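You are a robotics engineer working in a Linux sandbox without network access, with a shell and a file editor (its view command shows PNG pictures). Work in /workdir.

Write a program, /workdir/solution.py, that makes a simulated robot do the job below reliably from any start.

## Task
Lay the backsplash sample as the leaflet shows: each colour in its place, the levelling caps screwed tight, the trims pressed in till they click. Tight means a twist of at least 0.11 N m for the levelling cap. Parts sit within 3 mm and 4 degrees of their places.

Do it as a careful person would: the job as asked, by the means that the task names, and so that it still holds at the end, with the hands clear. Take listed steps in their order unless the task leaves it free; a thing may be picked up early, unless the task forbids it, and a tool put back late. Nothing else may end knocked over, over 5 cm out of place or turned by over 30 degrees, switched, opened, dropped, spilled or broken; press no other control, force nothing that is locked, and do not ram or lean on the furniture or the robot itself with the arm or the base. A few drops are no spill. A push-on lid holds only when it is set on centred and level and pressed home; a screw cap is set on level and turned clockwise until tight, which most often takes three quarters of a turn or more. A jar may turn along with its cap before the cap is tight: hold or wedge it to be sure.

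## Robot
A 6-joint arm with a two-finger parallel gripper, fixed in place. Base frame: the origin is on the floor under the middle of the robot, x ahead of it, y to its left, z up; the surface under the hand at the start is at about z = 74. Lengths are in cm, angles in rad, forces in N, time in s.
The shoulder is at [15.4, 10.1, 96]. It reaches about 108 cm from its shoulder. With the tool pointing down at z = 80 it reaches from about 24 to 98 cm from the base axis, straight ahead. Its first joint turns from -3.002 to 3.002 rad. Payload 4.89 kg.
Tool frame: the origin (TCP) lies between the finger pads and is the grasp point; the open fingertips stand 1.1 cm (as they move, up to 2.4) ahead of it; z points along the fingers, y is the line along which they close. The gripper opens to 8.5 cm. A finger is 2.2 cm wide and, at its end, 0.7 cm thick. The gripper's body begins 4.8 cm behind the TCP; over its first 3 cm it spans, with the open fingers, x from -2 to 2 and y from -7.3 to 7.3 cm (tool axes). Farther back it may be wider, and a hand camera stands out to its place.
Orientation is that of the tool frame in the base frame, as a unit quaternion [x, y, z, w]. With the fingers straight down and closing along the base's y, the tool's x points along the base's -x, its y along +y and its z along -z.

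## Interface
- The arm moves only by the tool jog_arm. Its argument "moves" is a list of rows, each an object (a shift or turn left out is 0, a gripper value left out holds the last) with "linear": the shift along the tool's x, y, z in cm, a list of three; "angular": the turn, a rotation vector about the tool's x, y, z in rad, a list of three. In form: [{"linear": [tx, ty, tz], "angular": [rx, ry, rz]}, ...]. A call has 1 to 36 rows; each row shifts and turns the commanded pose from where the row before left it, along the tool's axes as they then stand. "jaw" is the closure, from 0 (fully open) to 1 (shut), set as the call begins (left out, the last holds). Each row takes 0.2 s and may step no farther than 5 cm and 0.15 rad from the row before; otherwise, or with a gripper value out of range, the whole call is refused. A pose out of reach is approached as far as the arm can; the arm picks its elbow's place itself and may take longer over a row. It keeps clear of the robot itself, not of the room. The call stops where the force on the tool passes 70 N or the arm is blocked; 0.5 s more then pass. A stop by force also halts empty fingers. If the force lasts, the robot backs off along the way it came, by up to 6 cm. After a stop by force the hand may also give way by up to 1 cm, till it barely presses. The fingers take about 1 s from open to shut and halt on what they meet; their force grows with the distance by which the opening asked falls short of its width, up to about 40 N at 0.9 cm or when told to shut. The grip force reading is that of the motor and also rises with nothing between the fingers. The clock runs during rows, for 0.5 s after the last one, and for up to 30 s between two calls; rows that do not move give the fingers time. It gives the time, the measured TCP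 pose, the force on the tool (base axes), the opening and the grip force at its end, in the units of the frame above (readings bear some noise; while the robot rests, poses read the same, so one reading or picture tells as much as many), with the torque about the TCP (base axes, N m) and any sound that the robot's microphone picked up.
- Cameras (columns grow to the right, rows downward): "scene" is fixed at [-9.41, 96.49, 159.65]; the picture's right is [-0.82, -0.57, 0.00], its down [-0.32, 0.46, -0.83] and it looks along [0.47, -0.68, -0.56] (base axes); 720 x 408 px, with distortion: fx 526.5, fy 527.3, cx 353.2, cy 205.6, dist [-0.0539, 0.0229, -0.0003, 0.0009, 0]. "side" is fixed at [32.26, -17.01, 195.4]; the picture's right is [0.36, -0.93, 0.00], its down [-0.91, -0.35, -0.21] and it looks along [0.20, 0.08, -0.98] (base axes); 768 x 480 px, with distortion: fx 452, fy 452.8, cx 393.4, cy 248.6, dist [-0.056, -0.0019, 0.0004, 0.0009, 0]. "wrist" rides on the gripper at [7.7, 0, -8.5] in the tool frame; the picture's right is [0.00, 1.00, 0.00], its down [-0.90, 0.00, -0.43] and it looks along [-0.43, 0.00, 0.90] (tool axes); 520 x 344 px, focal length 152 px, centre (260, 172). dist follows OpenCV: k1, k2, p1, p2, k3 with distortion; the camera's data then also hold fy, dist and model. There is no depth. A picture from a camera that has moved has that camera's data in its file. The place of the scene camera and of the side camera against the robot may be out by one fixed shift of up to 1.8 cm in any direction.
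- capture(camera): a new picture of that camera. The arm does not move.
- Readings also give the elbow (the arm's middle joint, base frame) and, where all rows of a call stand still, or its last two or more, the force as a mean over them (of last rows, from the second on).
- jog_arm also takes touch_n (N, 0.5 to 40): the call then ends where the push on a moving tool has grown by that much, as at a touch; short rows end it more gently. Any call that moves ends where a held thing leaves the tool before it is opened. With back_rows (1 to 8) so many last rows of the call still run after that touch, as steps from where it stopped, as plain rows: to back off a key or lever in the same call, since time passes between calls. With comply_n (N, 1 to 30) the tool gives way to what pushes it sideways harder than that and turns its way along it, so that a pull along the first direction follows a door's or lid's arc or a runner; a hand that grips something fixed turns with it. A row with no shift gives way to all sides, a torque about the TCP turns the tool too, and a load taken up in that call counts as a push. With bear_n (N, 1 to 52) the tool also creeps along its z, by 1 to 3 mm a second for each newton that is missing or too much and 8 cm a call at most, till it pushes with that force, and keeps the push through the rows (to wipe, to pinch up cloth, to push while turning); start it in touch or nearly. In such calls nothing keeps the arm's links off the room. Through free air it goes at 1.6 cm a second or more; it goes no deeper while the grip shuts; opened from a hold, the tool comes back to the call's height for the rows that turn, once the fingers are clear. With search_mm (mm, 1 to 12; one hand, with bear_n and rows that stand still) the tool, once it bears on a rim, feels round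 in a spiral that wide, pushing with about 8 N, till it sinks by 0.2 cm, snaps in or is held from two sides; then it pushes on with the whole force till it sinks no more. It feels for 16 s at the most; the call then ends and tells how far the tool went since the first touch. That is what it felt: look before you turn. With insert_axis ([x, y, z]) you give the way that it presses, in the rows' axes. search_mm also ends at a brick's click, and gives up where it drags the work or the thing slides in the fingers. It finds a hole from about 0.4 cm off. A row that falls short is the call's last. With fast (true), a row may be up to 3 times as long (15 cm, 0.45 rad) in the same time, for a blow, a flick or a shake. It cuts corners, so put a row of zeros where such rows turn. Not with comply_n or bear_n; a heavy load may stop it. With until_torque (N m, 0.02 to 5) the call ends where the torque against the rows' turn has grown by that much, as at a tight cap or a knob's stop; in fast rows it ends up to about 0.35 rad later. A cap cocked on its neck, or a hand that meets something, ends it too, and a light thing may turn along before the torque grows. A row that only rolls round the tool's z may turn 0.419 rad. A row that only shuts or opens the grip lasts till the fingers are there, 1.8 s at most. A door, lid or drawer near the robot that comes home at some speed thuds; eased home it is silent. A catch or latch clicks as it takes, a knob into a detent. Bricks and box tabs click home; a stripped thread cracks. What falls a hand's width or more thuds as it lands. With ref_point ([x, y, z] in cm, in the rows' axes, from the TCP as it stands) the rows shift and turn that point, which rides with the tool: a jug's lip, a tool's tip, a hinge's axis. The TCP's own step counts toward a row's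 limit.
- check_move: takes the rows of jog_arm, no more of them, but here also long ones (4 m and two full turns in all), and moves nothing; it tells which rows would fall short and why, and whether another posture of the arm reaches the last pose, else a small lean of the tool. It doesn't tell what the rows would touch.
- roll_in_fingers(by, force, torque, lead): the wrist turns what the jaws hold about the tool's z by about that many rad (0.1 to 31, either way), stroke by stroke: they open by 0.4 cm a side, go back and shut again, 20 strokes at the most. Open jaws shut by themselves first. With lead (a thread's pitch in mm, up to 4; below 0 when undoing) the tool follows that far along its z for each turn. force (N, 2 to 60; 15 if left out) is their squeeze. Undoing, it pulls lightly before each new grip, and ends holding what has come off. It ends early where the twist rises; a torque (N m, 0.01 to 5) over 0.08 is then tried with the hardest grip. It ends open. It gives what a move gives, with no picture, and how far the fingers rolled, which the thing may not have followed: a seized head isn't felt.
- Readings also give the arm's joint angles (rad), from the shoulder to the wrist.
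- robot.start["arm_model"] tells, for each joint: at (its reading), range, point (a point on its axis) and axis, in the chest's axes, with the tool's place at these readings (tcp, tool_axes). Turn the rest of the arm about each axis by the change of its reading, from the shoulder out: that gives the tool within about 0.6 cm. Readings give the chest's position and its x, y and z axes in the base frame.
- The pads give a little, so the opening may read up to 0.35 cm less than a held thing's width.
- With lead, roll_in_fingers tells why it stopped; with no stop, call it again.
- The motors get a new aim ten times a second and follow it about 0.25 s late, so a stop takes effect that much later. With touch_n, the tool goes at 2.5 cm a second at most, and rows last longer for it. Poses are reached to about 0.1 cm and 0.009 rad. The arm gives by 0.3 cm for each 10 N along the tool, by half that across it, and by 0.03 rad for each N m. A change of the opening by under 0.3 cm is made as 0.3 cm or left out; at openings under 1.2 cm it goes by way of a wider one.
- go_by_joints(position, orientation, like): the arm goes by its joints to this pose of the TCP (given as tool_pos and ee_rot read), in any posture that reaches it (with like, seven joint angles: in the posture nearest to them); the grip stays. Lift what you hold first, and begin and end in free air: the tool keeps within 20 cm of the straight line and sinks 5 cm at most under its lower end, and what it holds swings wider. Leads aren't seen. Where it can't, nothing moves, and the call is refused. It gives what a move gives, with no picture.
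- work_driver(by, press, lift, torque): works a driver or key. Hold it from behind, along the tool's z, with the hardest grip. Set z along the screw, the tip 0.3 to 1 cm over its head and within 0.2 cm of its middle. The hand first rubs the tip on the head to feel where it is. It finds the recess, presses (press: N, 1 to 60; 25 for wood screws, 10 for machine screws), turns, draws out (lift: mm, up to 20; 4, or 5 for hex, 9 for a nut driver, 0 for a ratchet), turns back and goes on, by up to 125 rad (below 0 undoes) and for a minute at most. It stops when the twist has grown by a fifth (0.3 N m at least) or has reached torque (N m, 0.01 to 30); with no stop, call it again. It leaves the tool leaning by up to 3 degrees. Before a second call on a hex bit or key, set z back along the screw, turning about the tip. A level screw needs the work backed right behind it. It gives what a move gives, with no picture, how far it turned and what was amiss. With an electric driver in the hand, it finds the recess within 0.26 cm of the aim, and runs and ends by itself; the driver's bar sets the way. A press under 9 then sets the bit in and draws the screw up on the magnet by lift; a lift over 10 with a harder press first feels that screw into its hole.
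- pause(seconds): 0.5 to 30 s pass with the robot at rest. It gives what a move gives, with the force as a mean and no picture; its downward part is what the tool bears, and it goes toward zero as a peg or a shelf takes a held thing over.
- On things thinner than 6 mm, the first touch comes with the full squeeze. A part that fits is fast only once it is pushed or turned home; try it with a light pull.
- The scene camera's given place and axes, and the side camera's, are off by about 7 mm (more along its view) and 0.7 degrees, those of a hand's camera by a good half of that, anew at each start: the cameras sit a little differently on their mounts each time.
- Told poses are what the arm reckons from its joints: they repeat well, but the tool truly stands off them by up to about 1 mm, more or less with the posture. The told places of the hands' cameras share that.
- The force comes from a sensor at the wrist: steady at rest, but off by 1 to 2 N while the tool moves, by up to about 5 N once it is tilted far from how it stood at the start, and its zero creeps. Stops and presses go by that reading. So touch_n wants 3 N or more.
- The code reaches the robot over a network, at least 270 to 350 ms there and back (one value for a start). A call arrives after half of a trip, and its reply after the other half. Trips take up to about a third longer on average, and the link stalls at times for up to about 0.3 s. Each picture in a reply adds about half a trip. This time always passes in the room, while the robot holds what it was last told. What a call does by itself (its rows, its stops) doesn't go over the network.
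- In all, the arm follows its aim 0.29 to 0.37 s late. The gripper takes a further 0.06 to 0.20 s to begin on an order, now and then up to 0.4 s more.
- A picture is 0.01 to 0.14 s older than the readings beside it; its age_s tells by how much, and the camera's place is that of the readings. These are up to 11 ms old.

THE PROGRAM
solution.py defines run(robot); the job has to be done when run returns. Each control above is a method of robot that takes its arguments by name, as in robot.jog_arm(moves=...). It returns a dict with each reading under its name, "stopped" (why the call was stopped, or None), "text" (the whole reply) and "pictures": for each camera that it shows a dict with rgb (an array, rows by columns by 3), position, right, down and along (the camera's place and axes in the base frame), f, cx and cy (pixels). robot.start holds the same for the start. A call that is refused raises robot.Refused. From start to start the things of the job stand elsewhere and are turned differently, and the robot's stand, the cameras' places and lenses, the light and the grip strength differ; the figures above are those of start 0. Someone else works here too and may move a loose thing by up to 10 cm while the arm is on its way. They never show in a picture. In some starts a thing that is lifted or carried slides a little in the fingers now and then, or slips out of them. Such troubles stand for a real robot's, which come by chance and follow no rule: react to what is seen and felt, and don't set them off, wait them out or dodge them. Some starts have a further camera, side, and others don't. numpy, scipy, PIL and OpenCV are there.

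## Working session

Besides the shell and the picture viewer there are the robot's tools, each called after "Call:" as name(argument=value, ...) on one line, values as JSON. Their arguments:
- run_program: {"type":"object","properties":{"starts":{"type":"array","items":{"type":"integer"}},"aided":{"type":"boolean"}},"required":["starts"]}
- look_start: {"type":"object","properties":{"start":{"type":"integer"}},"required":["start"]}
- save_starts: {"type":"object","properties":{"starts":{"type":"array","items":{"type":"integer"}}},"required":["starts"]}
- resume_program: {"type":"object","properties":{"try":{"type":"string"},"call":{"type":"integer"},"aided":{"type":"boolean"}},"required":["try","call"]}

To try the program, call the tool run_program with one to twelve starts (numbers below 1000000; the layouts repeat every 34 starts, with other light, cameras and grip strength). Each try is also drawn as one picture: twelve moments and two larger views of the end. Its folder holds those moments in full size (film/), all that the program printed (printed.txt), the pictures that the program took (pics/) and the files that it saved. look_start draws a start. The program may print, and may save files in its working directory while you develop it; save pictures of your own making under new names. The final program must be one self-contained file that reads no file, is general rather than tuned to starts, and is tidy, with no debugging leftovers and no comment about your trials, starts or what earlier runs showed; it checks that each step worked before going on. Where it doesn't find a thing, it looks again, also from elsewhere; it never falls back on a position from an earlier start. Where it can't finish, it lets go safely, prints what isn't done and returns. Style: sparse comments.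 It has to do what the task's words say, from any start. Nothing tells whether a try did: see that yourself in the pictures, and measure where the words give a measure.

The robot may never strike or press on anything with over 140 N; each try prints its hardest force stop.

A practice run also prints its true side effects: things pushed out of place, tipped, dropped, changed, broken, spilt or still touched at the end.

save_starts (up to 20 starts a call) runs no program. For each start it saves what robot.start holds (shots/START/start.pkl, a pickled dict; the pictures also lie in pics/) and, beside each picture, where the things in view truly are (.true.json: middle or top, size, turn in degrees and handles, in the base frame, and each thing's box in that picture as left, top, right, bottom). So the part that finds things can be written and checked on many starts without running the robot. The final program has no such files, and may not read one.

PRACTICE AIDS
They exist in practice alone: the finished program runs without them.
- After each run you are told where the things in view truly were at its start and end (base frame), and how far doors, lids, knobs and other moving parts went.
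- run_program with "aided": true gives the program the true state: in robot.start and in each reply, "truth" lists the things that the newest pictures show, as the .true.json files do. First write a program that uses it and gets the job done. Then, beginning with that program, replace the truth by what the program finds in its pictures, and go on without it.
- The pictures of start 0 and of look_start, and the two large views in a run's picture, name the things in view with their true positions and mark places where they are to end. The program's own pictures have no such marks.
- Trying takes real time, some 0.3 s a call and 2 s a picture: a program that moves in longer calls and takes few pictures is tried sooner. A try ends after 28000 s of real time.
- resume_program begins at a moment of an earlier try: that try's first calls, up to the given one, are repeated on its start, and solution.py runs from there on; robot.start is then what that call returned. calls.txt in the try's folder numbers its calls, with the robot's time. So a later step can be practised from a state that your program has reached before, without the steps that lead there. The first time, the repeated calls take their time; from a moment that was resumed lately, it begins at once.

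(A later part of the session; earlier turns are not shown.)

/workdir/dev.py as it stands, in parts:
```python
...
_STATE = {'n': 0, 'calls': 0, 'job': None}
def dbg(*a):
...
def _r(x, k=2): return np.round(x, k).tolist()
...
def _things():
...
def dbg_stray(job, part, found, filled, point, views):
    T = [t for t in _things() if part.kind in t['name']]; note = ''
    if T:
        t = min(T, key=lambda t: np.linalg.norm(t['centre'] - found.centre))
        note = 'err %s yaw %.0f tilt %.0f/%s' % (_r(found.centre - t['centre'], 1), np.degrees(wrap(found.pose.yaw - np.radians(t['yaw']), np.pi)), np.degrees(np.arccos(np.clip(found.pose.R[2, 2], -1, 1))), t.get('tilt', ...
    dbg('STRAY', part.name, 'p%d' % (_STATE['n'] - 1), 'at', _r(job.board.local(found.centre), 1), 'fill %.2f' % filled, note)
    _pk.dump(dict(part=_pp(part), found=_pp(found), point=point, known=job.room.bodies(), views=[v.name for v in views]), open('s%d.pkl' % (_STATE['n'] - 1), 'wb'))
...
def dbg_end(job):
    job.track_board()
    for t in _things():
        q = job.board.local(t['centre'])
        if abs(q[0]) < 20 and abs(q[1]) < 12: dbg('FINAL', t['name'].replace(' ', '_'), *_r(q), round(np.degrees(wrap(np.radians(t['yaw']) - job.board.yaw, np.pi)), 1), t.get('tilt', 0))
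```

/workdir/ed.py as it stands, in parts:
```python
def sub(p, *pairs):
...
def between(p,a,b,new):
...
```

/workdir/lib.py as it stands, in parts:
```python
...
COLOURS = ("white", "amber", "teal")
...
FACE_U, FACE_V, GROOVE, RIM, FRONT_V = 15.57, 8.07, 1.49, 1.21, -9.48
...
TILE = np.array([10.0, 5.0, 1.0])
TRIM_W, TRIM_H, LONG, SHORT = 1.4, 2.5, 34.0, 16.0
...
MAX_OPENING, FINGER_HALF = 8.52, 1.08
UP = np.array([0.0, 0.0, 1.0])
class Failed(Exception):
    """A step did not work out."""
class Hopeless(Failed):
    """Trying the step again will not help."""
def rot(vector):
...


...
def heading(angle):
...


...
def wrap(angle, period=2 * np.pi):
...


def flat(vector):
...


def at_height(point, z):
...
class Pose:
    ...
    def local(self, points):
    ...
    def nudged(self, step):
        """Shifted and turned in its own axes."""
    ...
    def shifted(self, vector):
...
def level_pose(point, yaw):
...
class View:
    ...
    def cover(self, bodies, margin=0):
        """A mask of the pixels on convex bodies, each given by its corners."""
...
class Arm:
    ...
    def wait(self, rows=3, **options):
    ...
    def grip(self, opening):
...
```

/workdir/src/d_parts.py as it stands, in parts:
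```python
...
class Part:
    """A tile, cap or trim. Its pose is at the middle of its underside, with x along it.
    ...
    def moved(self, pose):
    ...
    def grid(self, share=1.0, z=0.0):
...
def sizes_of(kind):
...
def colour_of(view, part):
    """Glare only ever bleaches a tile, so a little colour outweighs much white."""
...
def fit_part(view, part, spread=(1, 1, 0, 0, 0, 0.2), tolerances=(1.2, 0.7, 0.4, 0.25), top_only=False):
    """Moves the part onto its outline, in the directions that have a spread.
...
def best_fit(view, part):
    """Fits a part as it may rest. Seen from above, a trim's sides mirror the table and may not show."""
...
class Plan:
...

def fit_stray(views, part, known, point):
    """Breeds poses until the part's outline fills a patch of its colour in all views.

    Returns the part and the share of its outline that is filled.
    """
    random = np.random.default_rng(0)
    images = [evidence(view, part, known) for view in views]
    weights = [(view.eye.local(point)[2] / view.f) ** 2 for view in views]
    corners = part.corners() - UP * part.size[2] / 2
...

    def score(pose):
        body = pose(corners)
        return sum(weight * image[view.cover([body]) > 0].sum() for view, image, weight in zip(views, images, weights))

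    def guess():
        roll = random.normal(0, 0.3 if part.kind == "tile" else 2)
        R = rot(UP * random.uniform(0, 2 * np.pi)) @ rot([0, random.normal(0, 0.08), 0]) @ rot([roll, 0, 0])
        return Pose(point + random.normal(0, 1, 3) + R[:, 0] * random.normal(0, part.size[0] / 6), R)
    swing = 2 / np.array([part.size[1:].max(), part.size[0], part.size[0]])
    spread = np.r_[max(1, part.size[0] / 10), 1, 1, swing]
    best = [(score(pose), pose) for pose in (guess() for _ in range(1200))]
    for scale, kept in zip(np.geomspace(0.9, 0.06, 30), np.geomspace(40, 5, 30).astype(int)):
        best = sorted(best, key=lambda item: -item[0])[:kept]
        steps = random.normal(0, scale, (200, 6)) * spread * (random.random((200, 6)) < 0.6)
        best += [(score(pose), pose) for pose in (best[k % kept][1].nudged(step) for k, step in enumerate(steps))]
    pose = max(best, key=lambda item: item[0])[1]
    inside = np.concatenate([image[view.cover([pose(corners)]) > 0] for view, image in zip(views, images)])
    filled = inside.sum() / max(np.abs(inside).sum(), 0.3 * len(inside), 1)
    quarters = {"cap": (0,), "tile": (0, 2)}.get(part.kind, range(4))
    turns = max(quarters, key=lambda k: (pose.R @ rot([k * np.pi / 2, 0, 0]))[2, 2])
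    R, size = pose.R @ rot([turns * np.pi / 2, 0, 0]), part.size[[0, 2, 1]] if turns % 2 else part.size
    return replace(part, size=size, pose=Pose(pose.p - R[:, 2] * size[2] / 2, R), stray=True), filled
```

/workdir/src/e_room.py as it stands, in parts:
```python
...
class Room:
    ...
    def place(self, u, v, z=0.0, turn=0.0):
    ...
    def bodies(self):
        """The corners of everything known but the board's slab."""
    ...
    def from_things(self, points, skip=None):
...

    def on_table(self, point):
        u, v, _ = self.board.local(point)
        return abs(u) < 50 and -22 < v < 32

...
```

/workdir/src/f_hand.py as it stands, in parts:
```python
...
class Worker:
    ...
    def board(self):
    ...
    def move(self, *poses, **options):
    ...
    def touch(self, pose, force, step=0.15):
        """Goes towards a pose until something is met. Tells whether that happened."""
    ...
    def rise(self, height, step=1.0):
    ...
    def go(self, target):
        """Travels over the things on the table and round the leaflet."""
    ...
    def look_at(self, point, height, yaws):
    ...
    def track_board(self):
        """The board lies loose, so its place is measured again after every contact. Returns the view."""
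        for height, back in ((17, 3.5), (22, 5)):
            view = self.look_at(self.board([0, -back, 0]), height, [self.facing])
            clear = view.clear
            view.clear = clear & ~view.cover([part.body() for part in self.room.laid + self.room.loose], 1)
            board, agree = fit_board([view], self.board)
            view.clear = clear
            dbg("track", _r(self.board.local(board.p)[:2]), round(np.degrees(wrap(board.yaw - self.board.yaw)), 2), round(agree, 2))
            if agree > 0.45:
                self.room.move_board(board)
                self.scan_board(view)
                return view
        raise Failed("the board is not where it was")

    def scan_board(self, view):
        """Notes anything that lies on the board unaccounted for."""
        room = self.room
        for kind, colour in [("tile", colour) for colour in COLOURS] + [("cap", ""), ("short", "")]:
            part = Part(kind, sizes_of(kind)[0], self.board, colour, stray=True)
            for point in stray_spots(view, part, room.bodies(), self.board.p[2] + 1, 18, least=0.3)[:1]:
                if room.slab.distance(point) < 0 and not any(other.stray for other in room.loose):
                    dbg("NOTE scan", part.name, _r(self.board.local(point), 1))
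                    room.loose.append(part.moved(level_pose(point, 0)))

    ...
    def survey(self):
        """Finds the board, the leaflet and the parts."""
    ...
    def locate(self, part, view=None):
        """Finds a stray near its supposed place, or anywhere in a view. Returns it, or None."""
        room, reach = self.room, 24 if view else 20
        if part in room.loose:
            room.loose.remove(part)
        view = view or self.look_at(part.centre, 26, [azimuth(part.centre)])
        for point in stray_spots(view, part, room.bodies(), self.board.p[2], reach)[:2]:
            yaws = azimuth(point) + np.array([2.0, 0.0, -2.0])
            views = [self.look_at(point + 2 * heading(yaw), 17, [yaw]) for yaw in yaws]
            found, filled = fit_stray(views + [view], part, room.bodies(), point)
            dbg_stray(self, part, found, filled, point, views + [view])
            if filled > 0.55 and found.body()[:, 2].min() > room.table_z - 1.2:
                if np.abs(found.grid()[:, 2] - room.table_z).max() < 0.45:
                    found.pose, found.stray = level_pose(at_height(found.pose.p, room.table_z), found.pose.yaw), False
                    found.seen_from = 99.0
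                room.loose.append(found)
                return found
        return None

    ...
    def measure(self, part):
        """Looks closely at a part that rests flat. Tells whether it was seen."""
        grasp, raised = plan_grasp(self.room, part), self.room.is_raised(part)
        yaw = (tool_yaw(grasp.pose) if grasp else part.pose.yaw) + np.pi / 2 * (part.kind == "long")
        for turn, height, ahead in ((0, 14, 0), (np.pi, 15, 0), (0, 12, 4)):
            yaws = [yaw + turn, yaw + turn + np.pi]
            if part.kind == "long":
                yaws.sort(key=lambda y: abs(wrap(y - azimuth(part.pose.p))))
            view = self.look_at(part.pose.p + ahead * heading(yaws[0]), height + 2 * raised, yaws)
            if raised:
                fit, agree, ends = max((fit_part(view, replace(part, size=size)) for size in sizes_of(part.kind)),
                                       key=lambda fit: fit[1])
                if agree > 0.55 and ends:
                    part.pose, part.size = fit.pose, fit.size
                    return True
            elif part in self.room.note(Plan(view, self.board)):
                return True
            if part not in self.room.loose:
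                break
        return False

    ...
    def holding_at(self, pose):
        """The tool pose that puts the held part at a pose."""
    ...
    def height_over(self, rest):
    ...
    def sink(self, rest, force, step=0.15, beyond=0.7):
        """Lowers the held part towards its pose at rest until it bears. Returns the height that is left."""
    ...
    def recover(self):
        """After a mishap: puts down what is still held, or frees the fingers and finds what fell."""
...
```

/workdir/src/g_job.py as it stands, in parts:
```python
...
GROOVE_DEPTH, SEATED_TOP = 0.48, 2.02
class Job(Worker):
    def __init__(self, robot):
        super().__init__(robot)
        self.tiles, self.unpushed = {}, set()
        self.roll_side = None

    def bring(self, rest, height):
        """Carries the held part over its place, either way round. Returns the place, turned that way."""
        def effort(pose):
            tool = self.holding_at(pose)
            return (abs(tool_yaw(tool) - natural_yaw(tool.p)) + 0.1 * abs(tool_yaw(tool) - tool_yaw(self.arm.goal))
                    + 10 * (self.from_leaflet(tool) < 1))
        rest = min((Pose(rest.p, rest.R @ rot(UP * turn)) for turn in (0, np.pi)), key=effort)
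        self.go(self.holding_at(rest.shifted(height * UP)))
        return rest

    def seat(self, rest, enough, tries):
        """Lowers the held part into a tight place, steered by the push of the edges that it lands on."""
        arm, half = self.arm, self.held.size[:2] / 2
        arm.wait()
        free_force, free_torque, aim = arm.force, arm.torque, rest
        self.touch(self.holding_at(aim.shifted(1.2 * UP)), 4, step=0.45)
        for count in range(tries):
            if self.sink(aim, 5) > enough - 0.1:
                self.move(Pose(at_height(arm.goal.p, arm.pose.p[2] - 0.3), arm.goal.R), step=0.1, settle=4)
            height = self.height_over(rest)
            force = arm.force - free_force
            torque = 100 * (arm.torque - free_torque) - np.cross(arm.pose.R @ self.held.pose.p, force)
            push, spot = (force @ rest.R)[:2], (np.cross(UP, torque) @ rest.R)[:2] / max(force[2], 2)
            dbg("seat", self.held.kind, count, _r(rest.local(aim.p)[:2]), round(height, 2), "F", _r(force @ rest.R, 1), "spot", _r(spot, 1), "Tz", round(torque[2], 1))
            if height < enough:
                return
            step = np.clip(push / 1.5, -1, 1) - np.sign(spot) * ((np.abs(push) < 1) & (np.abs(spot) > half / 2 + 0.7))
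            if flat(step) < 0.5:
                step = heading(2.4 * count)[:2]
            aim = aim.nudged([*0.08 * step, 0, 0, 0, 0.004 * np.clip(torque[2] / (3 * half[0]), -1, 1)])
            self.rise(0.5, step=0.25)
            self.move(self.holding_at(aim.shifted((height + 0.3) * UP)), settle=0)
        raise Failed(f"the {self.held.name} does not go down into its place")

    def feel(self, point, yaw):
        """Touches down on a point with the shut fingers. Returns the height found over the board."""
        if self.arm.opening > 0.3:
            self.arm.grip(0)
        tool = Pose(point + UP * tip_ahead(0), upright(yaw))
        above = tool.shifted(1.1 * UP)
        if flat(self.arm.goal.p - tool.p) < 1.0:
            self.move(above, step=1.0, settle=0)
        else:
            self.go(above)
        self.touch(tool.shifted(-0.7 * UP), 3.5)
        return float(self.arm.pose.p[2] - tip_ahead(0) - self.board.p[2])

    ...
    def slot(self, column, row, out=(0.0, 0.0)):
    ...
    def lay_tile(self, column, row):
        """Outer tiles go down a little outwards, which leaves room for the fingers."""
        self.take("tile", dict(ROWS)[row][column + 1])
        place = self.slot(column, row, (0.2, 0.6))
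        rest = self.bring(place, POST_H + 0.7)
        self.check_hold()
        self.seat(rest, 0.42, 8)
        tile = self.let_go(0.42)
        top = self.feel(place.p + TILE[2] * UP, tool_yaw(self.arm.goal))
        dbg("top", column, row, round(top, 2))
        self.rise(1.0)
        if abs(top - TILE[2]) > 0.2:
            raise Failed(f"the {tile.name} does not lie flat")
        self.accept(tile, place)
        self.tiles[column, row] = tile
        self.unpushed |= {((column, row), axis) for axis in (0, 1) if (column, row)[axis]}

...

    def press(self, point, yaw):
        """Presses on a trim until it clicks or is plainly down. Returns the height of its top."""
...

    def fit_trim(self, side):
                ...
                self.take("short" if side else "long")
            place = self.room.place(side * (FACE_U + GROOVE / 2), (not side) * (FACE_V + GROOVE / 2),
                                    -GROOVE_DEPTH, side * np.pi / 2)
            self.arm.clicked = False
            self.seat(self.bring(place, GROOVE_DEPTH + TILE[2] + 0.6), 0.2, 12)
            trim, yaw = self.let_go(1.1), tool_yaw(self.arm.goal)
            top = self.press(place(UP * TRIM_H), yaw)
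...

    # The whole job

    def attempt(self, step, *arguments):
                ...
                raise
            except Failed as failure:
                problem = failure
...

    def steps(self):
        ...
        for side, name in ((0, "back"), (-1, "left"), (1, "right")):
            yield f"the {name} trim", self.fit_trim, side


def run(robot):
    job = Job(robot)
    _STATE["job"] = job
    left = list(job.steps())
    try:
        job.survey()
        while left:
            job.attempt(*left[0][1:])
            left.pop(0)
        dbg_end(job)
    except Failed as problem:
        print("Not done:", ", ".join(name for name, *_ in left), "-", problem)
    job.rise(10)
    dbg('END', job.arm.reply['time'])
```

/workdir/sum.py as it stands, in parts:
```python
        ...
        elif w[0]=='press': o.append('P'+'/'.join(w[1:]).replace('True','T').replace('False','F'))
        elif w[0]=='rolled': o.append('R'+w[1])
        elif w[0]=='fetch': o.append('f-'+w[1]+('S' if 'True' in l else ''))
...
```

```bash
cd /workdir && python - <<'E'
from ed import *
sub('src/d_parts.py',
('def fit_stray(views, part, known, point):','def fit_stray(views, part, known, point, floor):'),
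('''    def score(pose):
        body = pose(corners)
        return sum(weight * image[view.cover([body]) > 0].sum() for view, image, weight in zip(views, images, weights))
''','''    def scored(pose):
        pose = pose.shifted(UP * max(0.0, floor - pose(corners)[:, 2].min()))
        return sum(weight * image[view.cover([pose(corners)]) > 0].sum()
                   for view, image, weight in zip(views, images, weights)), pose
'''),
('best = [(score(pose), pose) for pose in (guess() for _ in range(1200))]','best = [scored(guess()) for _ in range(1200)]'),
('best += [(score(pose), pose) for pose in (best[k % kept][1].nudged(step) for k, step in enumerate(steps))]','best += [scored(best[k % kept][1].nudged(step)) for k, step in enumerate(steps)]'))
sub('src/e_room.py',
('''    def on_table(self, point):''','''    def settled(self, part):
        """A stray with nothing under it can only rest flat on the table."""
        level = part.moved(level_pose(at_height(part.centre, self.table_z), part.pose.yaw))
        alone = self.from_things(level.grid(z=0.3), part).min() > 0.1
        if part.toppled or not (alone or np.abs(part.grid()[:, 2] - self.table_z).max() < 0.45):
            return part
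        return replace(level, stray=False, seen_from=99.0)

    def missing(self):
        """One sample of each sort of part of which too few are accounted for."""
        sorts = [("tile", colour, 3) for colour in COLOURS] + [("cap", "", 4), ("short", "", 2), ("long", "", 1)]
        return [Part(kind, sizes_of(kind)[0], self.board, colour, stray=True) for kind, colour, count in sorts
                if sum((part.kind, part.colour) == (kind, colour) for part in self.loose + self.laid) < count]

    def on_table(self, point):'''))
sub('src/f_hand.py',
('for height, back in ((17, 3.5), (22, 5)):\n            view = self.look_at(self.board([0, -back, 0]), height, [self.facing])',
 'for height, v in ((17, 3), (22, -4)):\n            view = self.look_at(self.board([0, v, 0]), height, [self.facing])'),
('''        for kind, colour in [("tile", colour) for colour in COLOURS] + [("cap", ""), ("short", "")]:
            part = Part(kind, sizes_of(kind)[0], self.board, colour, stray=True)
''','''        for part in room.missing():
'''),
('"""Notes anything that lies on the board unaccounted for."""','"""Looks for missing parts on the board."""'),
('fit_stray(views + [view], part, room.bodies(), point)','fit_stray(views + [view], part, room.bodies(), point, room.table_z)'),
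('''            if filled > 0.55 and found.body()[:, 2].min() > room.table_z - 1.2:
                if np.abs(found.grid()[:, 2] - room.table_z).max() < 0.45:
                    found.pose, found.stray = level_pose(at_height(found.pose.p, room.table_z), found.pose.yaw), False
                    found.seen_from = 99.0
                room.loose.append(found)
                return found
''','''            if filled > 0.55:
                room.loose.append(room.settled(found))
                return room.loose[-1]
'''),
('''                fit, agree, ends = max((fit_part(view, replace(part, size=size)) for size in sizes_of(part.kind)),
                                       key=lambda fit: fit[1])
''','''                fit, agree, ends = best_fit(view, part)
'''))
open('src/f_hand.py','a').write('''
    def withdraw(self):
        """Leaves nothing in the fingers and takes the hand clear."""
        for _ in range(3):
            try:
                if self.held:
                    self.recover()
                return self.rise(10.0, step=2.0)
            except Failed:
                continue
        self.arm.grip(MAX_OPENING)
''')
sub('src/g_job.py',
('''        self.go(self.holding_at(rest.shifted(height * UP)))
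        return rest
''','''        self.go(self.holding_at(rest.shifted(height * UP)))
        self.arm.wait()
        self.free_force, self.free_torque = self.arm.force, self.arm.torque
        return rest
'''),
('        self.roll_side = None\n\n    def bring','        self.roll_side = self.free_force = self.free_torque = None\n\n    def bring'),
('''        self.seat(rest, 0.42, 8)
''','''        self.touch(self.holding_at(rest.shifted(1.2 * UP)), 4, step=0.45)
        if not self.seat(rest, 0.42, 8):
            raise Failed(f"the {self.held.name} does not go down into its place")
'''),
('self.slot(column, row, (0.2, 0.6))','self.slot(column, row, (0.2, 1.2 if column else 0.6))'),
('''            place = self.room.place(side * (FACE_U + GROOVE / 2), (not side) * (FACE_V + GROOVE / 2),
                                    -GROOVE_DEPTH, side * np.pi / 2)
            self.arm.clicked = False
            self.seat(self.bring(place, GROOVE_DEPTH + TILE[2] + 0.6), 0.2, 12)
''','''            place = self.room.place(side * (FACE_U + GROOVE / 2), (not side) * (FACE_V + GROOVE / 2),
                                    -GROOVE_DEPTH, abs(side) * np.pi / 2)
            self.arm.clicked = False
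            self.seat_trim(place)
'''),
('''    def press(self, point, yaw):''','''    def seat_trim(self, place):
        """One end goes in first and is slid up to the end of the groove, so that the other drops in."""
        arm, along = self.arm, place.R[:, 0]
        rest = Pose(place.p, self.bring(place.shifted(-0.8 * along), GROOVE_DEPTH + TILE[2] + 0.6).R)
        slant = rot(GROOVE_DEPTH / self.held.size[0] * place.R[:, 1])
        slanted = Pose(place([-0.8, 0, GROOVE_DEPTH / 2]), slant @ rest.R)
        self.touch(self.holding_at(slanted.shifted(1.0 * UP)), 4, step=0.45)
        self.seat(slanted, 0.18, 4)
        start = Pose(at_height(arm.goal.p, arm.pose.p[2] + 0.05), arm.goal.R)
        self.move(start)
        if self.touch(start.shifted(1.6 * along), 3.5, step=0.08):
            short = 0.08 - place.local(arm.pose(self.held.pose.p))[0]
            dbg("slid", round(short, 2), _r(arm.force - self.free_force, 1))
            self.held.pose = self.held.pose.shifted(short * along @ arm.pose.R)
        self.touch(self.holding_at(rest.shifted(0.3 * UP)), 5)
        if not self.seat(rest, 0.2, 6) and self.height_over(rest) > 0.35:
            raise Failed(f"the {self.held.name} does not go down into its groove")

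    def press(self, point, yaw):'''),
('''    # The whole job
''','''    def check_trims(self):
        """Presses again on any trim that has come up."""
        self.track_board()
        for trim in [part for part in self.room.laid if part.is_trim]:
            point, yaw = trim.pose(UP * TRIM_H), self.facing
            self.arm.clicked = False
            if self.feel(point, yaw) > SEATED_TOP + 0.1 and self.press(point, yaw) > SEATED_TOP + 0.15:
                raise Hopeless(f"the {trim.name} does not stay down")

    # The whole job
'''),
('''            except Failed as failure:''','''            except (Failed, self.arm.robot.Refused) as failure:'''),
('''self.fit_trim, side
''','''self.fit_trim, side
        yield "the last check of the trims", self.check_trims
'''))
between('src/g_job.py','    def seat(self','    def feel(','''    def seat(self, rest, enough, tries):
        """Lowers the held part into a tight place, steered by the push of the edges that it lands on.

        Tells whether it came down far enough.
        """
        arm, half = self.arm, self.held.size[:2] / 2
        for count in range(1, tries + 1):
            if self.sink(rest, 5) > enough - 0.1:
                self.move(Pose(at_height(arm.goal.p, arm.pose.p[2] - 0.3), arm.goal.R), step=0.1, settle=4)
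            height = self.height_over(rest)
            force = arm.force - self.free_force
            torque = 100 * (arm.torque - self.free_torque) - np.cross(arm.pose.R @ self.held.pose.p, force)
            push, spot = (force @ rest.R)[:2], (np.cross(UP, torque) @ rest.R)[:2] / max(force[2], 2)
            dbg("seat", self.held.kind, count - 1, round(height, 2), "F", _r(force @ rest.R, 1), "spot", _r(spot, 1), "Tz", round(torque[2], 1))
            if height < enough or count == tries:
                return height < enough
            step = np.clip(push / 1.5, -1, 1) - np.sign(spot) * ((np.abs(push) < 1) & (np.abs(spot) > half / 2 + 0.7))
            if flat(step) < 0.5:
                step = heading(2.4 * count)[:2]
            turn = 0.004 * np.clip(torque[2] / (3 * half[0]), -1, 1)
            self.held.pose = self.held.pose.nudged(-np.r_[0.08 * step, 0, 0, 0, turn])
            self.rise(0.5, step=0.25)
            self.move(self.holding_at(rest.shifted((height + 0.3) * UP)), settle=0)

''')
between('src/g_job.py','def run(robot):',None,'''def run(robot):
    job = Job(robot)
    _STATE["job"] = job
    left = list(job.steps())
    try:
        job.survey()
        while left:
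            job.attempt(*left[0][1:])
            left.pop(0)
        dbg_end(job)
    except (Failed, robot.Refused) as problem:
        print("Not done:", ", ".join(name for name, *_ in left), "-", problem)
    finally:
        job.withdraw()
        dbg('END', job.arm.reply['time'])
''')
sub('dev.py',('''    for t in _things():
        q = job.board.local(t['centre'])
        if abs(q[0]) < 20 and abs(q[1]) < 12: dbg('FINAL', t['name'].replace(' ', '_'),''','''    view = job.look_at(job.board([0, 3, 0]), 20, [job.facing])
    for t in _things():
        q = job.board.local(t['centre'])
        col = colour_of(view, Part('tile', TILE, level_pose(np.array(t['centre']) - 0.5 * UP, job.board.yaw))) if 'tile' in t['name'] else ''
        if abs(q[0]) < 20 and abs(q[1]) < 12: dbg('FINAL', col + t['name'].replace(' ', '_'),'''),
("np.degrees(wrap(found.pose.yaw - np.radians(t['yaw']), np.pi))","np.degrees(wrap(found.pose.yaw - np.radians(t['yaw'] + 90 * (part.kind == 'short')), np.pi))"))
sub('sum.py',("        elif w[0]=='rolled'","        elif w[0]=='slid': o.append('s'+w[1])\n        elif w[0]=='rolled'"))
E
./build.sh dev.py drops.py && python -c "import solution"; rm -f log.txt
```

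```text
(no output)
```

Call:
run_program(starts=[2,9,18,21], aided=true)

```text
start 2: the program ran to its end; ended at 2393 s after 853 calls; force stops 0; side effects: none; picture: runs/023_start2/film.png
truly, at the start (base frame, cm): backsplash tile middle [15.9, 84.5, 74.5], turned 13.0 degrees; backsplash tile middle [30.4, 72.9, 74.5], turned 171.0 degrees; backsplash tile middle [40.5, 84.7, 74.5], turned -26.0 degrees; backsplash tile middle [66.3, 19.6, 74.5], turned 27.0 degrees; backsplash tile middle [24.5, 64.3, 74.5], turned 122.0 degrees; backsplash tile middle [-0.3, 53.6, 74.5], turned 58.0 degrees; backsplash tile middle [15.7, 58.4, 74.5], turned 144.0 degrees; backsplash tile middle [38.3, 23.2, 74.5], turned -108.0 degrees; backsplash tile middle [66.4, 6.7, 74.5], turned 36.0 degrees; levelling cap middle [84.4, 36.9, 75.3], turned 5.0 degrees; levelling cap middle [82.1, 29.4, 75.3], turned 100.0 degrees; levelling cap middle [57.2, 24.7, 75.3], turned 32.0 degrees; levelling cap middle [85.3, 15.7, 75.3], turned 154.0 degrees; long trim middle [55.8, 58.6, 75.2], turned -38.0 degrees; short trim middle [71.1, 30.8, 75.2], turned 43.0 degrees; short trim middle [80.2, 41.4, 74.7], turned -55.0 degrees
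truly, at the end (base frame, cm): backsplash tile middle [40.4, 40.4, 76.5], turned -45.0 degrees; backsplash tile middle [47.9, 33.1, 76.5], turned 135.0 degrees; backsplash tile middle [33.0, 47.8, 76.5], turned -45.0 degrees; backsplash tile middle [36.9, 51.7, 76.5], turned 134.0 degrees; backsplash tile middle [55.5, 40.7, 76.5], turned -45.0 degrees; backsplash tile middle [40.6, 55.6, 76.5], turned 135.0 degrees; backsplash tile middle [44.2, 44.3, 76.5], turned 135.0 degrees; backsplash tile middle [51.6, 37.0, 76.5], turned 136.0 degrees; backsplash tile middle [48.1, 48.2, 76.5], turned -45.0 degrees; levelling cap middle [49.8, 42.5, 78.3], turned -74.0 degrees; levelling cap middle [50.3, 47.1, 78.3], turned 15.0 degrees; levelling cap middle [41.2, 54.1, 78.3], turned -80.0 degrees; levelling cap middle [42.4, 49.8, 78.3], turned 19.0 degrees; long trim middle [55.8, 58.6, 75.2], turned -38.0 degrees; short trim middle [71.1, 30.8, 75.2], turned 43.0 degrees; short trim middle [80.2, 41.4, 74.7], turned -55.0 degrees
Not done: the front left cap, the front right cap, the back trim, the left trim, the right trim, the last check of the trims - no cap was found

start 9: the program ran to its end; ended at 1659 s after 606 calls; force stops 0; side effects: none; picture: runs/023_start9/film.png
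truly, at the start (base frame, cm): backsplash tile middle [67.5, 55.0, 74.5], turned 70.0 degrees; backsplash tile middle [46.4, 26.6, 74.5], turned 174.0 degrees; backsplash tile middle [85.6, 36.2, 74.5], turned 95.0 degrees; backsplash tile middle [53.0, -27.0, 74.5], turned -17.0 degrees; backsplash tile middle [45.4, 38.9, 74.5], turned -45.0 degrees; backsplash tile middle [40.7, 51.0, 74.5], turned 3.0 degrees; backsplash tile middle [78.6, 49.2, 74.5], turned 135.0 degrees; backsplash tile middle [59.7, -16.3, 74.5], turned -46.0 degrees; backsplash tile middle [55.0, -44.2, 74.5], turned 123.0 degrees; levelling cap middle [66.0, -33.8, 75.3], turned 4.0 degrees; levelling cap middle [75.6, -35.4, 75.3], turned 92.0 degrees; levelling cap middle [66.8, -45.2, 75.3], turned 173.0 degrees; levelling cap middle [36.0, -2.0, 75.3], turned -123.0 degrees; long trim middle [76.5, 16.2, 75.2], turned -88.0 degrees; short trim middle [72.1, -21.6, 75.2], turned 4.0 degrees; short trim middle [80.9, -11.9, 74.7], turned -1.0 degrees
truly, at the end (base frame, cm): backsplash tile middle [57.2, 10.0, 76.5], turned 90.0 degrees; backsplash tile middle [68.1, 10.0, 76.5], turned -90.0 degrees; backsplash tile middle [57.3, 20.5, 76.5], turned 89.0 degrees; backsplash tile middle [62.6, 20.5, 76.5], turned 90.0 degrees; backsplash tile middle [62.6, 10.1, 76.5], turned -90.0 degrees; backsplash tile middle [68.0, 20.5, 76.5], turned 90.0 degrees; backsplash tile middle [68.1, -0.4, 76.5], turned 90.0 degrees; backsplash tile middle [62.7, -0.4, 76.5], turned -90.0 degrees; backsplash tile middle [57.2, -0.4, 76.5], turned 90.0 degrees; levelling cap middle [65.3, 4.8, 78.3], turned -68.0 degrees; levelling cap middle [62.1, 8.9, 78.3], turned -1.0 degrees; levelling cap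 middle [59.9, 15.2, 78.3], turned 121.0 degrees; levelling cap middle [65.3, 15.2, 78.3], turned -41.0 degrees; long trim middle [76.5, 16.2, 75.2], turned -88.0 degrees; short trim middle [72.1, -21.6, 75.2], turned 4.0 degrees; short trim middle [80.9, -11.9, 74.7], turned -1.0 degrees
Not done: the front right cap, the back trim, the left trim, the right trim, the last check of the trims - no cap was found

start 18: the program ran to its end; ended at 2416 s after 904 calls; force stops 0; side effects: none; picture: runs/023_start18/film.png
truly, at the start (base frame, cm): backsplash tile middle [53.2, 79.4, 74.5], turned -177.0 degrees; backsplash tile middle [76.3, 52.1, 74.5], turned 97.0 degrees; backsplash tile middle [63.7, 72.9, 74.5], turned -100.0 degrees; backsplash tile middle [61.3, -10.5, 74.5], turned 107.0 degrees; backsplash tile middle [66.1, 53.6, 74.5], turned 20.0 degrees; backsplash tile middle [53.2, 55.8, 74.5], turned -80.0 degrees; backsplash tile middle [89.7, 62.0, 74.5], turned -30.0 degrees; backsplash tile middle [41.2, 9.3, 74.5], turned 55.0 degrees; backsplash tile middle [44.4, -15.7, 74.5], turned 168.0 degrees; levelling cap middle [67.3, -24.2, 75.3], turned -32.0 degrees; levelling cap middle [55.8, 1.1, 75.3], turned -73.0 degrees; levelling cap middle [60.5, -25.2, 75.3], turned 113.0 degrees; levelling cap middle [87.9, -0.7, 75.3], turned 28.0 degrees; long trim middle [81.4, 10.7, 75.2], turned -92.0 degrees; short trim middle [69.4, 3.7, 74.7], turned -89.0 degrees; short trim middle [77.7, -21.2, 74.7], turned -150.0 degrees
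truly, at the end (base frame, cm): backsplash tile middle [57.1, 24.9, 76.5], turned -90.0 degrees; backsplash tile middle [57.1, 14.5, 76.5], turned 90.0 degrees; backsplash tile middle [67.9, 14.6, 76.5], turned -90.0 degrees; backsplash tile middle [62.6, 35.4, 76.5], turned -91.0 degrees; backsplash tile middle [62.6, 25.0, 76.5], turned 90.0 degrees; backsplash tile middle [68.0, 35.4, 76.5], turned -90.0 degrees; backsplash tile middle [57.1, 35.5, 76.5], turned 90.0 degrees; backsplash tile middle [62.6, 14.4, 76.5], turned 90.0 degrees; backsplash tile middle [68.1, 24.9, 76.5], turned -90.0 degrees; levelling cap middle [59.9, 30.1, 78.3], turned 124.0 degrees; levelling cap middle [65.3, 30.1, 78.3], turned 6.0 degrees; levelling cap middle [65.3, 19.7, 78.3], turned -146.0 degrees; levelling cap middle [59.9, 19.7, 78.3], turned 62.0 degrees; long trim middle [71.4, 24.9, 76.8], turned -90.0 degrees; short trim middle [62.6, 8.6, 76.8], turned 90.0 degrees; short trim middle [62.6, 41.3, 76.8], turned 90.0 degrees

start 21: the program ran to its end; ended at 1498 s after 628 calls; force stops 0; side effects: none; picture: runs/023_start21/film.png
truly, at the start (base frame, cm): backsplash tile middle [51.5, 47.6, 74.5], turned -62.0 degrees; backsplash tile middle [80.9, 34.7, 74.5], turned 1.0 degrees; backsplash tile middle [66.9, 35.2, 74.5], turned 28.0 degrees; backsplash tile middle [55.0, -22.9, 74.5], turned 4.0 degrees; backsplash tile middle [46.2, 33.2, 74.5], turned 175.0 degrees; backsplash tile middle [63.5, 54.1, 74.5], turned -118.0 degrees; backsplash tile middle [83.8, 45.5, 74.5], turned 165.0 degrees; backsplash tile middle [45.6, -13.7, 74.5], turned 161.0 degrees; backsplash tile middle [67.8, -32.4, 74.5], turned -92.0 degrees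; levelling cap middle [92.0, -20.0, 75.3], turned 118.0 degrees; levelling cap middle [78.3, 10.1, 75.3], turned -27.0 degrees; levelling cap middle [58.1, -42.4, 75.3], turned 60.0 degrees; levelling cap middle [70.9, -48.2, 75.3], turned -38.0 degrees; long trim middle [83.8, 1.3, 75.2], turned 90.0 degrees; short trim middle [73.5, -21.2, 75.2], turned -7.0 degrees; short trim middle [80.7, -19.5, 75.2], turned 0.0 degrees
truly, at the end (base frame, cm): backsplash tile middle [65.5, 23.2, 76.5], turned -86.0 degrees; backsplash tile middle [56.3, 1.4, 76.5], turned -85.0 degrees; backsplash tile middle [60.9, 12.4, 76.5], turned -85.0 degrees; backsplash tile middle [60.0, 22.7, 76.5], turned 95.0 degrees; backsplash tile middle [67.1, 2.3, 76.5], turned 95.0 degrees; backsplash tile middle [55.5, 11.9, 76.5], turned 95.0 degrees; backsplash tile middle [54.6, 22.3, 76.5], turned -85.0 degrees; backsplash tile middle [61.8, 1.9, 76.5], turned 95.0 degrees; backsplash tile middle [66.3, 12.8, 76.5], turned -85.0 degrees; levelling cap middle [79.2, 25.9, 75.3], turned -70.0 degrees; levelling cap middle [64.5, 14.7, 78.3], turned 47.0 degrees; levelling cap middle [61.6, -0.6, 78.3], turned 155.0 degrees; levelling cap middle [63.1, 17.8, 79.2], turned -176.0 degrees; long trim middle [83.8, 1.3, 75.2], turned 90.0 degrees; short trim middle [73.5, -21.2, 75.2], turned -7.0 degrees; short trim middle [80.7, -19.5, 75.2], turned 0.0 degrees
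Not done: the back left cap, the back right cap, the front left cap, the front right cap, the back trim, the left trim, the right trim, the last check of the trims - the board is not where it was
```

```bash
cd /workdir && python sum.py 023 | sed 's/ c\([0-9]*\) PROBLEM/\n c\1 PROBLEM/g' | cut -c1-620
```

```text
## start2
 c61 PROBLEM lay_rows the white tile is not between the fingers
 c63 PROBLEM lay_rows a move was stopped in row 4: the held thing left the tool c76 STRAY white tile p24 at [31.9, 1.4, -1.3] fill 0.99 err [0.0, -0.0, 0.2] yaw -0 tilt 4/0
 c110 PROBLEM lay_rows forced drop c111 LOST tile [11.0, -1.0, 9.8] c123 STRAY teal tile p33 at [10.7, -0.6, 1.0] fill 0.99 err [-0.0, -0.0, 0.1] yaw -1 tilt 7/5 f-tealS c142 STRAY teal tile p37 at [9.0, -18.0, -1.5] fill 0.98 err [0.0, 0.0, -0.0] yaw -1 tilt 3/0 f-amber
 c310 PROBLEM lay_rows forced drop c311 LOST tile [-10.4, -4.5, 9.6] c323 STRAY amber tile p63 at [-10.4, -5.3, 0.5] fill 0.86 err [0.1, 0.1, -0.0] yaw -1 tilt 18/0 f-amberS
 c327 PROBLEM lay_rows the amber tile is not between the fingers
 c329 PROBLEM lay_rows a move was stopped in row 3: the held thing left the tool c342 STRAY amber tile p68 at [-10.5, -5.3, 0.6] fill 0.86 err [0.0, -0.0, 0.1] yaw -1 tilt 16/0 f-amberS
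 c345 PROBLEM lay_rows a finger met something beside the amber tile c358 STRAY amber tile p73 at [-10.5, -5.3, 0.4] fill 0.86 err [0.1, 0.1, -0.1] yaw -0 tilt 13/0 f-amberS
 c362 PROBLEM lay_rows the amber tile is not between the fingers
 c364 PROBLEM lay_rows a move was stopped in row 3: the held thing left the tool c377 STRAY amber tile p78 at [-10.6, -5.2, 0.5] fill 0.86 err [0.1, -0.0, -0.0] yaw 0 tilt 7/0 f-amberS c392 STRAY amber tile p82 at [-11.9, -5.6, 0.4] fill 0.87 err [0.1, 0.1, -0.1] yaw -0 tilt 1/0 f-amberS c407 STRAY amber tile p86 at [-14.3, -5.5, 0.4] fill 0.85 err [0.1, 0.1, -0.1] yaw -0 tilt 6/0 f-amberS
 c431 PROBLEM lay_rows forced drop c432 LOST tile [-16.8, -6.3, 10.3] c444 STRAY amber tile p92 at [-17.7, -5.5, 0.4] fill 0.84 err [0.2, 0.0, -0.2] yaw -0 tilt 4/0 f-amberS c463 STRAY amber tile p96 at [-29.9, -5.9, -1.4] fill 0.83 err [0.1, 0.0, 0.0] yaw -0 tilt 2/0
 c549 PROBLEM screw_cap forced drop c550 LOST cap [-4.6, 4.1, 10.5]
 c569 PROBLEM screw_cap forced drop c570 LOST cap [3.2, 5.6, 10.2] srch1.73
 c589 PROBLEM screw_cap the cap does not sit on its post c606 STRAY cap p117 at [-6.0, -17.9, -0.6] fill 0.91 err [0.1, -0.0, 0.0] yaw 2 tilt 1/0
 c619 PROBLEM screw_cap forced drop c620 LOST cap [-6.4, -9.0, 10.7] c632 STRAY cap p123 at [-5.8, -14.8, -0.3] fill 0.81 err [0.0, -0.0, 0.1] yaw 4 tilt 96/104 f-capS
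 c632 PROBLEM screw_cap there is no way to get at the cap c644 STRAY cap p128 at [-5.7, -14.8, -0.5] fill 0.81 err [0.1, -0.1, -0.0] yaw 27 tilt 103/104 f-capS
 c644 PROBLEM screw_cap there is no way to get at the cap c656 STRAY cap p133 at [-5.6, -14.8, -0.3] fill 0.72 err [0.2, -0.1, 0.2] yaw -80 tilt 94/104 f-capS c676 STRAY cap p137 at [-11.1, -20.5, -0.2] fill 0.67 err [-0.1, 0.0, 0.2] yaw -60 tilt 92/104 f-capS c697 STRAY cap p141 at [-11.2, -20.0, -0.4] fill 0.80 err [-0.0, -0.1, 0.1] yaw -6 tilt 100/104 f-capS c717 STRAY cap p145 at [-11.5, -20.6, -0.6] fill 0.89 err [0.1, 0.0, 0.1] yaw 7 tilt 1/0 srch1.70
 c730 PROBLEM screw_cap the cap does not sit on its post c747 STRAY cap p152 at [-6.0, -18.1, -0.6] fill 0.92 err [0.1, -0.1, 0.1] yaw -77 tilt 2/0 srch-0.02 c850 STRAY cap p187 at [2.3, 6.3, 1.8] fill -0.23 err [-0.0, 0.1, -0.6] yaw 49 tilt 94/0 c853 END 2392.8  | Not done: the front left cap, the front right cap, the back trim, the left trim, the right trim, the last check of the trims - no cap was found
## start9
 c46 PROBLEM lay_rows forced drop c47 LOST tile [-8.7, -5.6, 9.8] c59 STRAY amber tile p21 at [-8.9, -5.5, 0.4] fill 0.82 err [0.2, 0.0, -0.1] yaw -0 tilt 10/0 f-amberS
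 c83 PROBLEM lay_rows forced drop c84 LOST tile [-4.5, -4.6, 10.2] c96 STRAY amber tile p27 at [-5.4, -6.2, 0.5] fill 0.82 err [0.0, -0.1, -0.0] yaw 1 tilt 2/0 f-amberS
 c142 PROBLEM lay_rows forced drop c143 LOST tile [-10.8, -0.5, 10.1] c155 STRAY white tile p36 at [-11.4, -1.0, 0.7] fill 0.98 err [0.0, 0.0, 0.2] yaw 0 tilt 7/0 f-whiteS
 c179 PROBLEM lay_rows forced drop c180 LOST tile [-11.3, 0.9, 10.6] c192 STRAY white tile p42 at [-11.6, 2.3, 0.7] fill 0.98 err [0.0, -0.0, 0.2] yaw -1 tilt 1/0 f-whiteS
 c237 PROBLEM lay_rows forced drop c238 LOST tile [26.7, -1.5, 9.6] c250 STRAY teal tile p51 at [26.8, -1.4, -1.5] fill 0.99 err [-0.0, -0.0, 0.0] yaw 0 tilt 2/0 c260 hold tile teal [0.41, 0.01, -0.15] [-0.0, 0.017, -0.001] 0.95
 c522 PROBLEM screw_cap forced drop c523 LOST cap [-1.9, 0.2, 11.3] c606 END 1658.7  | Not done: the front right cap, the back trim, the left trim, the right trim, the last check of the trims - no cap was found
## start18
 c46 PROBLEM lay_rows forced drop c47 LOST tile [-0.5, 0.9, 11.3] c59 STRAY amber tile p21 at [-0.6, 0.9, 0.7] fill 0.92 err [0.2, -0.1, -0.2] yaw -0 tilt 6/5 f-amberS
 c83 PROBLEM lay_rows forced drop c84 LOST tile [0.8, -6.1, 9.4] c96 STRAY amber tile p27 at [0.9, -6.1, 0.4] fill 0.84 err [0.0, 0.0, -0.2] yaw -0 tilt 3/0 f-amberS
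 c164 PROBLEM lay_rows forced drop c165 LOST tile [10.6, -6.7, 10.2] c177 STRAY teal tile p39 at [11.0, -7.3, 0.6] fill 0.97 err [0.0, -0.0, 0.0] yaw -1 tilt 4/0 f-tealS
 c201 PROBLEM lay_rows forced drop c202 LOST tile [12.7, -18.6, 10.2] c214 STRAY teal tile p45 at [13.4, -17.9, -1.5] fill 0.97 err [0.1, -0.0, -0.0] yaw -0 tilt 2/0
 c257 PROBLEM lay_rows the white tile left the fingers c258 LOST tile [25.6, -9.5, 7.3] c270 STRAY white tile p56 at [33.5, -14.0, -1.2] fill 0.99 err [-0.0, -0.0, 0.2] yaw 1 tilt 0/0 f-amber c346 pushed (0, 1) 1 0.66 0.51 True f-teal f-amber
 c557 PROBLEM screw_cap forced drop c558 LOST cap [-4.0, -3.7, 11.6] c570 STRAY cap p94 at [-3.9, -18.3, -0.6] fill 0.86 err [0.1, -0.0, 0.1] yaw 8 tilt 2/0
 c628 PROBLEM fit_trim forced drop c629 LOST long [-1.6, 6.0, 11.8] c641 STRAY long trim p106 at [-2.0, 10.1, 0.7] fill 0.75 err [0.1, 0.3, -0.0] yaw -0 tilt 10/90 f-longS R-1 s0.09 P2.17/T/30.8/2.05 R1 s0.13 P2.05/F/58.1/2.04 R1 R1 s0.23 P2.17/T/15.5/2.06 R-1 seat-short*4 s-0.12 seat-short*6 P2.19/T/17.9/2.06 c891 track [-0.24, -0.03] 0.03 0.89 c904 END 2415.6 FIN n16 e0.32 y0.9 ['tealbacksplash_tile 10.72 0.03 0.56 0.1 0', 'levelling_cap -4.97 -2.71 2.36 34.1 0', 'levelling_cap -4.98 2.69 2.36 -83.9 0', 'levelling_cap 5.42 2.72 2.36 -55.9 0', 'levelling_cap 5.43 -2.68 2.36 -27.9 0'] | 
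## start21
 c67 PROBLEM lay_rows forced drop c68 LOST tile [1.1, -2.4, 10.1] c80 STRAY white tile p24 at [1.1, -2.2, 1.3] fill 0.97 err [0.0, -0.1, -0.1] yaw -0 tilt 11/0 f-whiteS
 c125 PROBLEM lay_rows forced drop c126 LOST tile [11.1, -1.2, 9.9] c138 STRAY teal tile p33 at [11.0, -0.4, 1.2] fill 0.99 err [0.1, -0.0, 0.3] yaw -1 tilt 5/5 f-tealS c157 STRAY teal tile p37 at [30.1, -3.0, -1.4] fill 0.99 err [-0.0, -0.1, 0.1] yaw -1 tilt 2/0
 c226 PROBLEM lay_rows forced drop c227 LOST tile [-17.8, 3.3, 9.4] c239 STRAY teal tile p51 at [-19.9, 4.1, 0.1] fill 0.98 err [0.1, -0.1, 0.1] yaw -0 tilt 18/18 f-tealS c258 STRAY teal tile p55 at [-30.1, 6.0, -1.5] fill 0.98 err [0.1, -0.1, 0.1] yaw 0 tilt 1/0
 c340 PROBLEM lay_rows forced drop c341 LOST tile [-0.2, -7.9, 9.7] c353 STRAY teal tile p69 at [-0.4, -7.8, 0.6] fill 0.98 err [0.1, -0.1, 0.1] yaw 0 tilt 2/0 f-tealS
 c377 PROBLEM lay_rows forced drop c378 LOST tile [-1.7, -16.2, 10.6] c390 STRAY teal tile p75 at [-1.0, -15.7, -1.5] fill 0.96 err [0.0, -0.2, 0.1] yaw 0 tilt 3/0
 c493 PROBLEM screw_cap forced drop c494 LOST cap [-2.2, 6.0, 10.4]
 c513 PROBLEM screw_cap forced drop c514 LOST cap [14.7, -1.4, 10.5]
 c533 PROBLEM screw_cap forced drop c534 LOST cap [-5.4, 2.5, 10.4] srch-0.97
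 c553 PROBLEM screw_cap the cap does not sit on its post c562 track [-0.04, -0.66] 2.41 0.43 c564 track [-0.41, 0.07] -1.47 0.15
 c564 PROBLEM screw_cap the board is not where it was c568 track [-0.53, 0.05] -1.27 0.13 c570 track [-0.37, 0.03] -1.96 0.15
 c570 PROBLEM screw_cap the board is not where it was c574 track [-0.07, -0.66] 2.41 0.45 c576 track [-0.39, 0.03] -2.0 0.17
 c576 PROBLEM screw_cap the board is not where it was c580 track [-0.63, -0.38] 0.96 0.17 c582 track [-0.4, 0.04] -2.0 0.17
 c582 PROBLEM screw_cap the board is not where it was c586 track [-0.68, -0.64] 2.19 0.26 c588 track [-0.39, 0.02] -1.93 0.14
 c588 PROBLEM screw_cap the board is not where it was c592 track [-0.41, -0.13] -0.88 0.12 c594 track [-0.4, 0.24] -2.01 0.17
 c594 PROBLEM screw_cap the board is not where it was c598 track [-0.07, -0.68] 2.41 0.47 c606 STRAY cap p114 at [-14.0, 19.3, -0.6] fill 0.93 err [0.1, -0.1, 0.1] yaw -48 tilt 2/0 c616 hold cap  [-0.02, -0.0, 0.04] [0.0, -0.002, -0.0] 0.38
 c616 PROBLEM screw_cap the cap sits badly in the fingers c625 track [-0.58, -0.05] -1.12 0.11 c627 track [-0.56, 0.02] -1.84 0.12
 c627 PROBLEM screw_cap the board is not where it was c628 END 1497.5  | Not done: the back left cap, the back right cap, the front left cap, the front right cap, the back trim, the left trim, the right trim, the last check of the trims - the board is not where it was
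```

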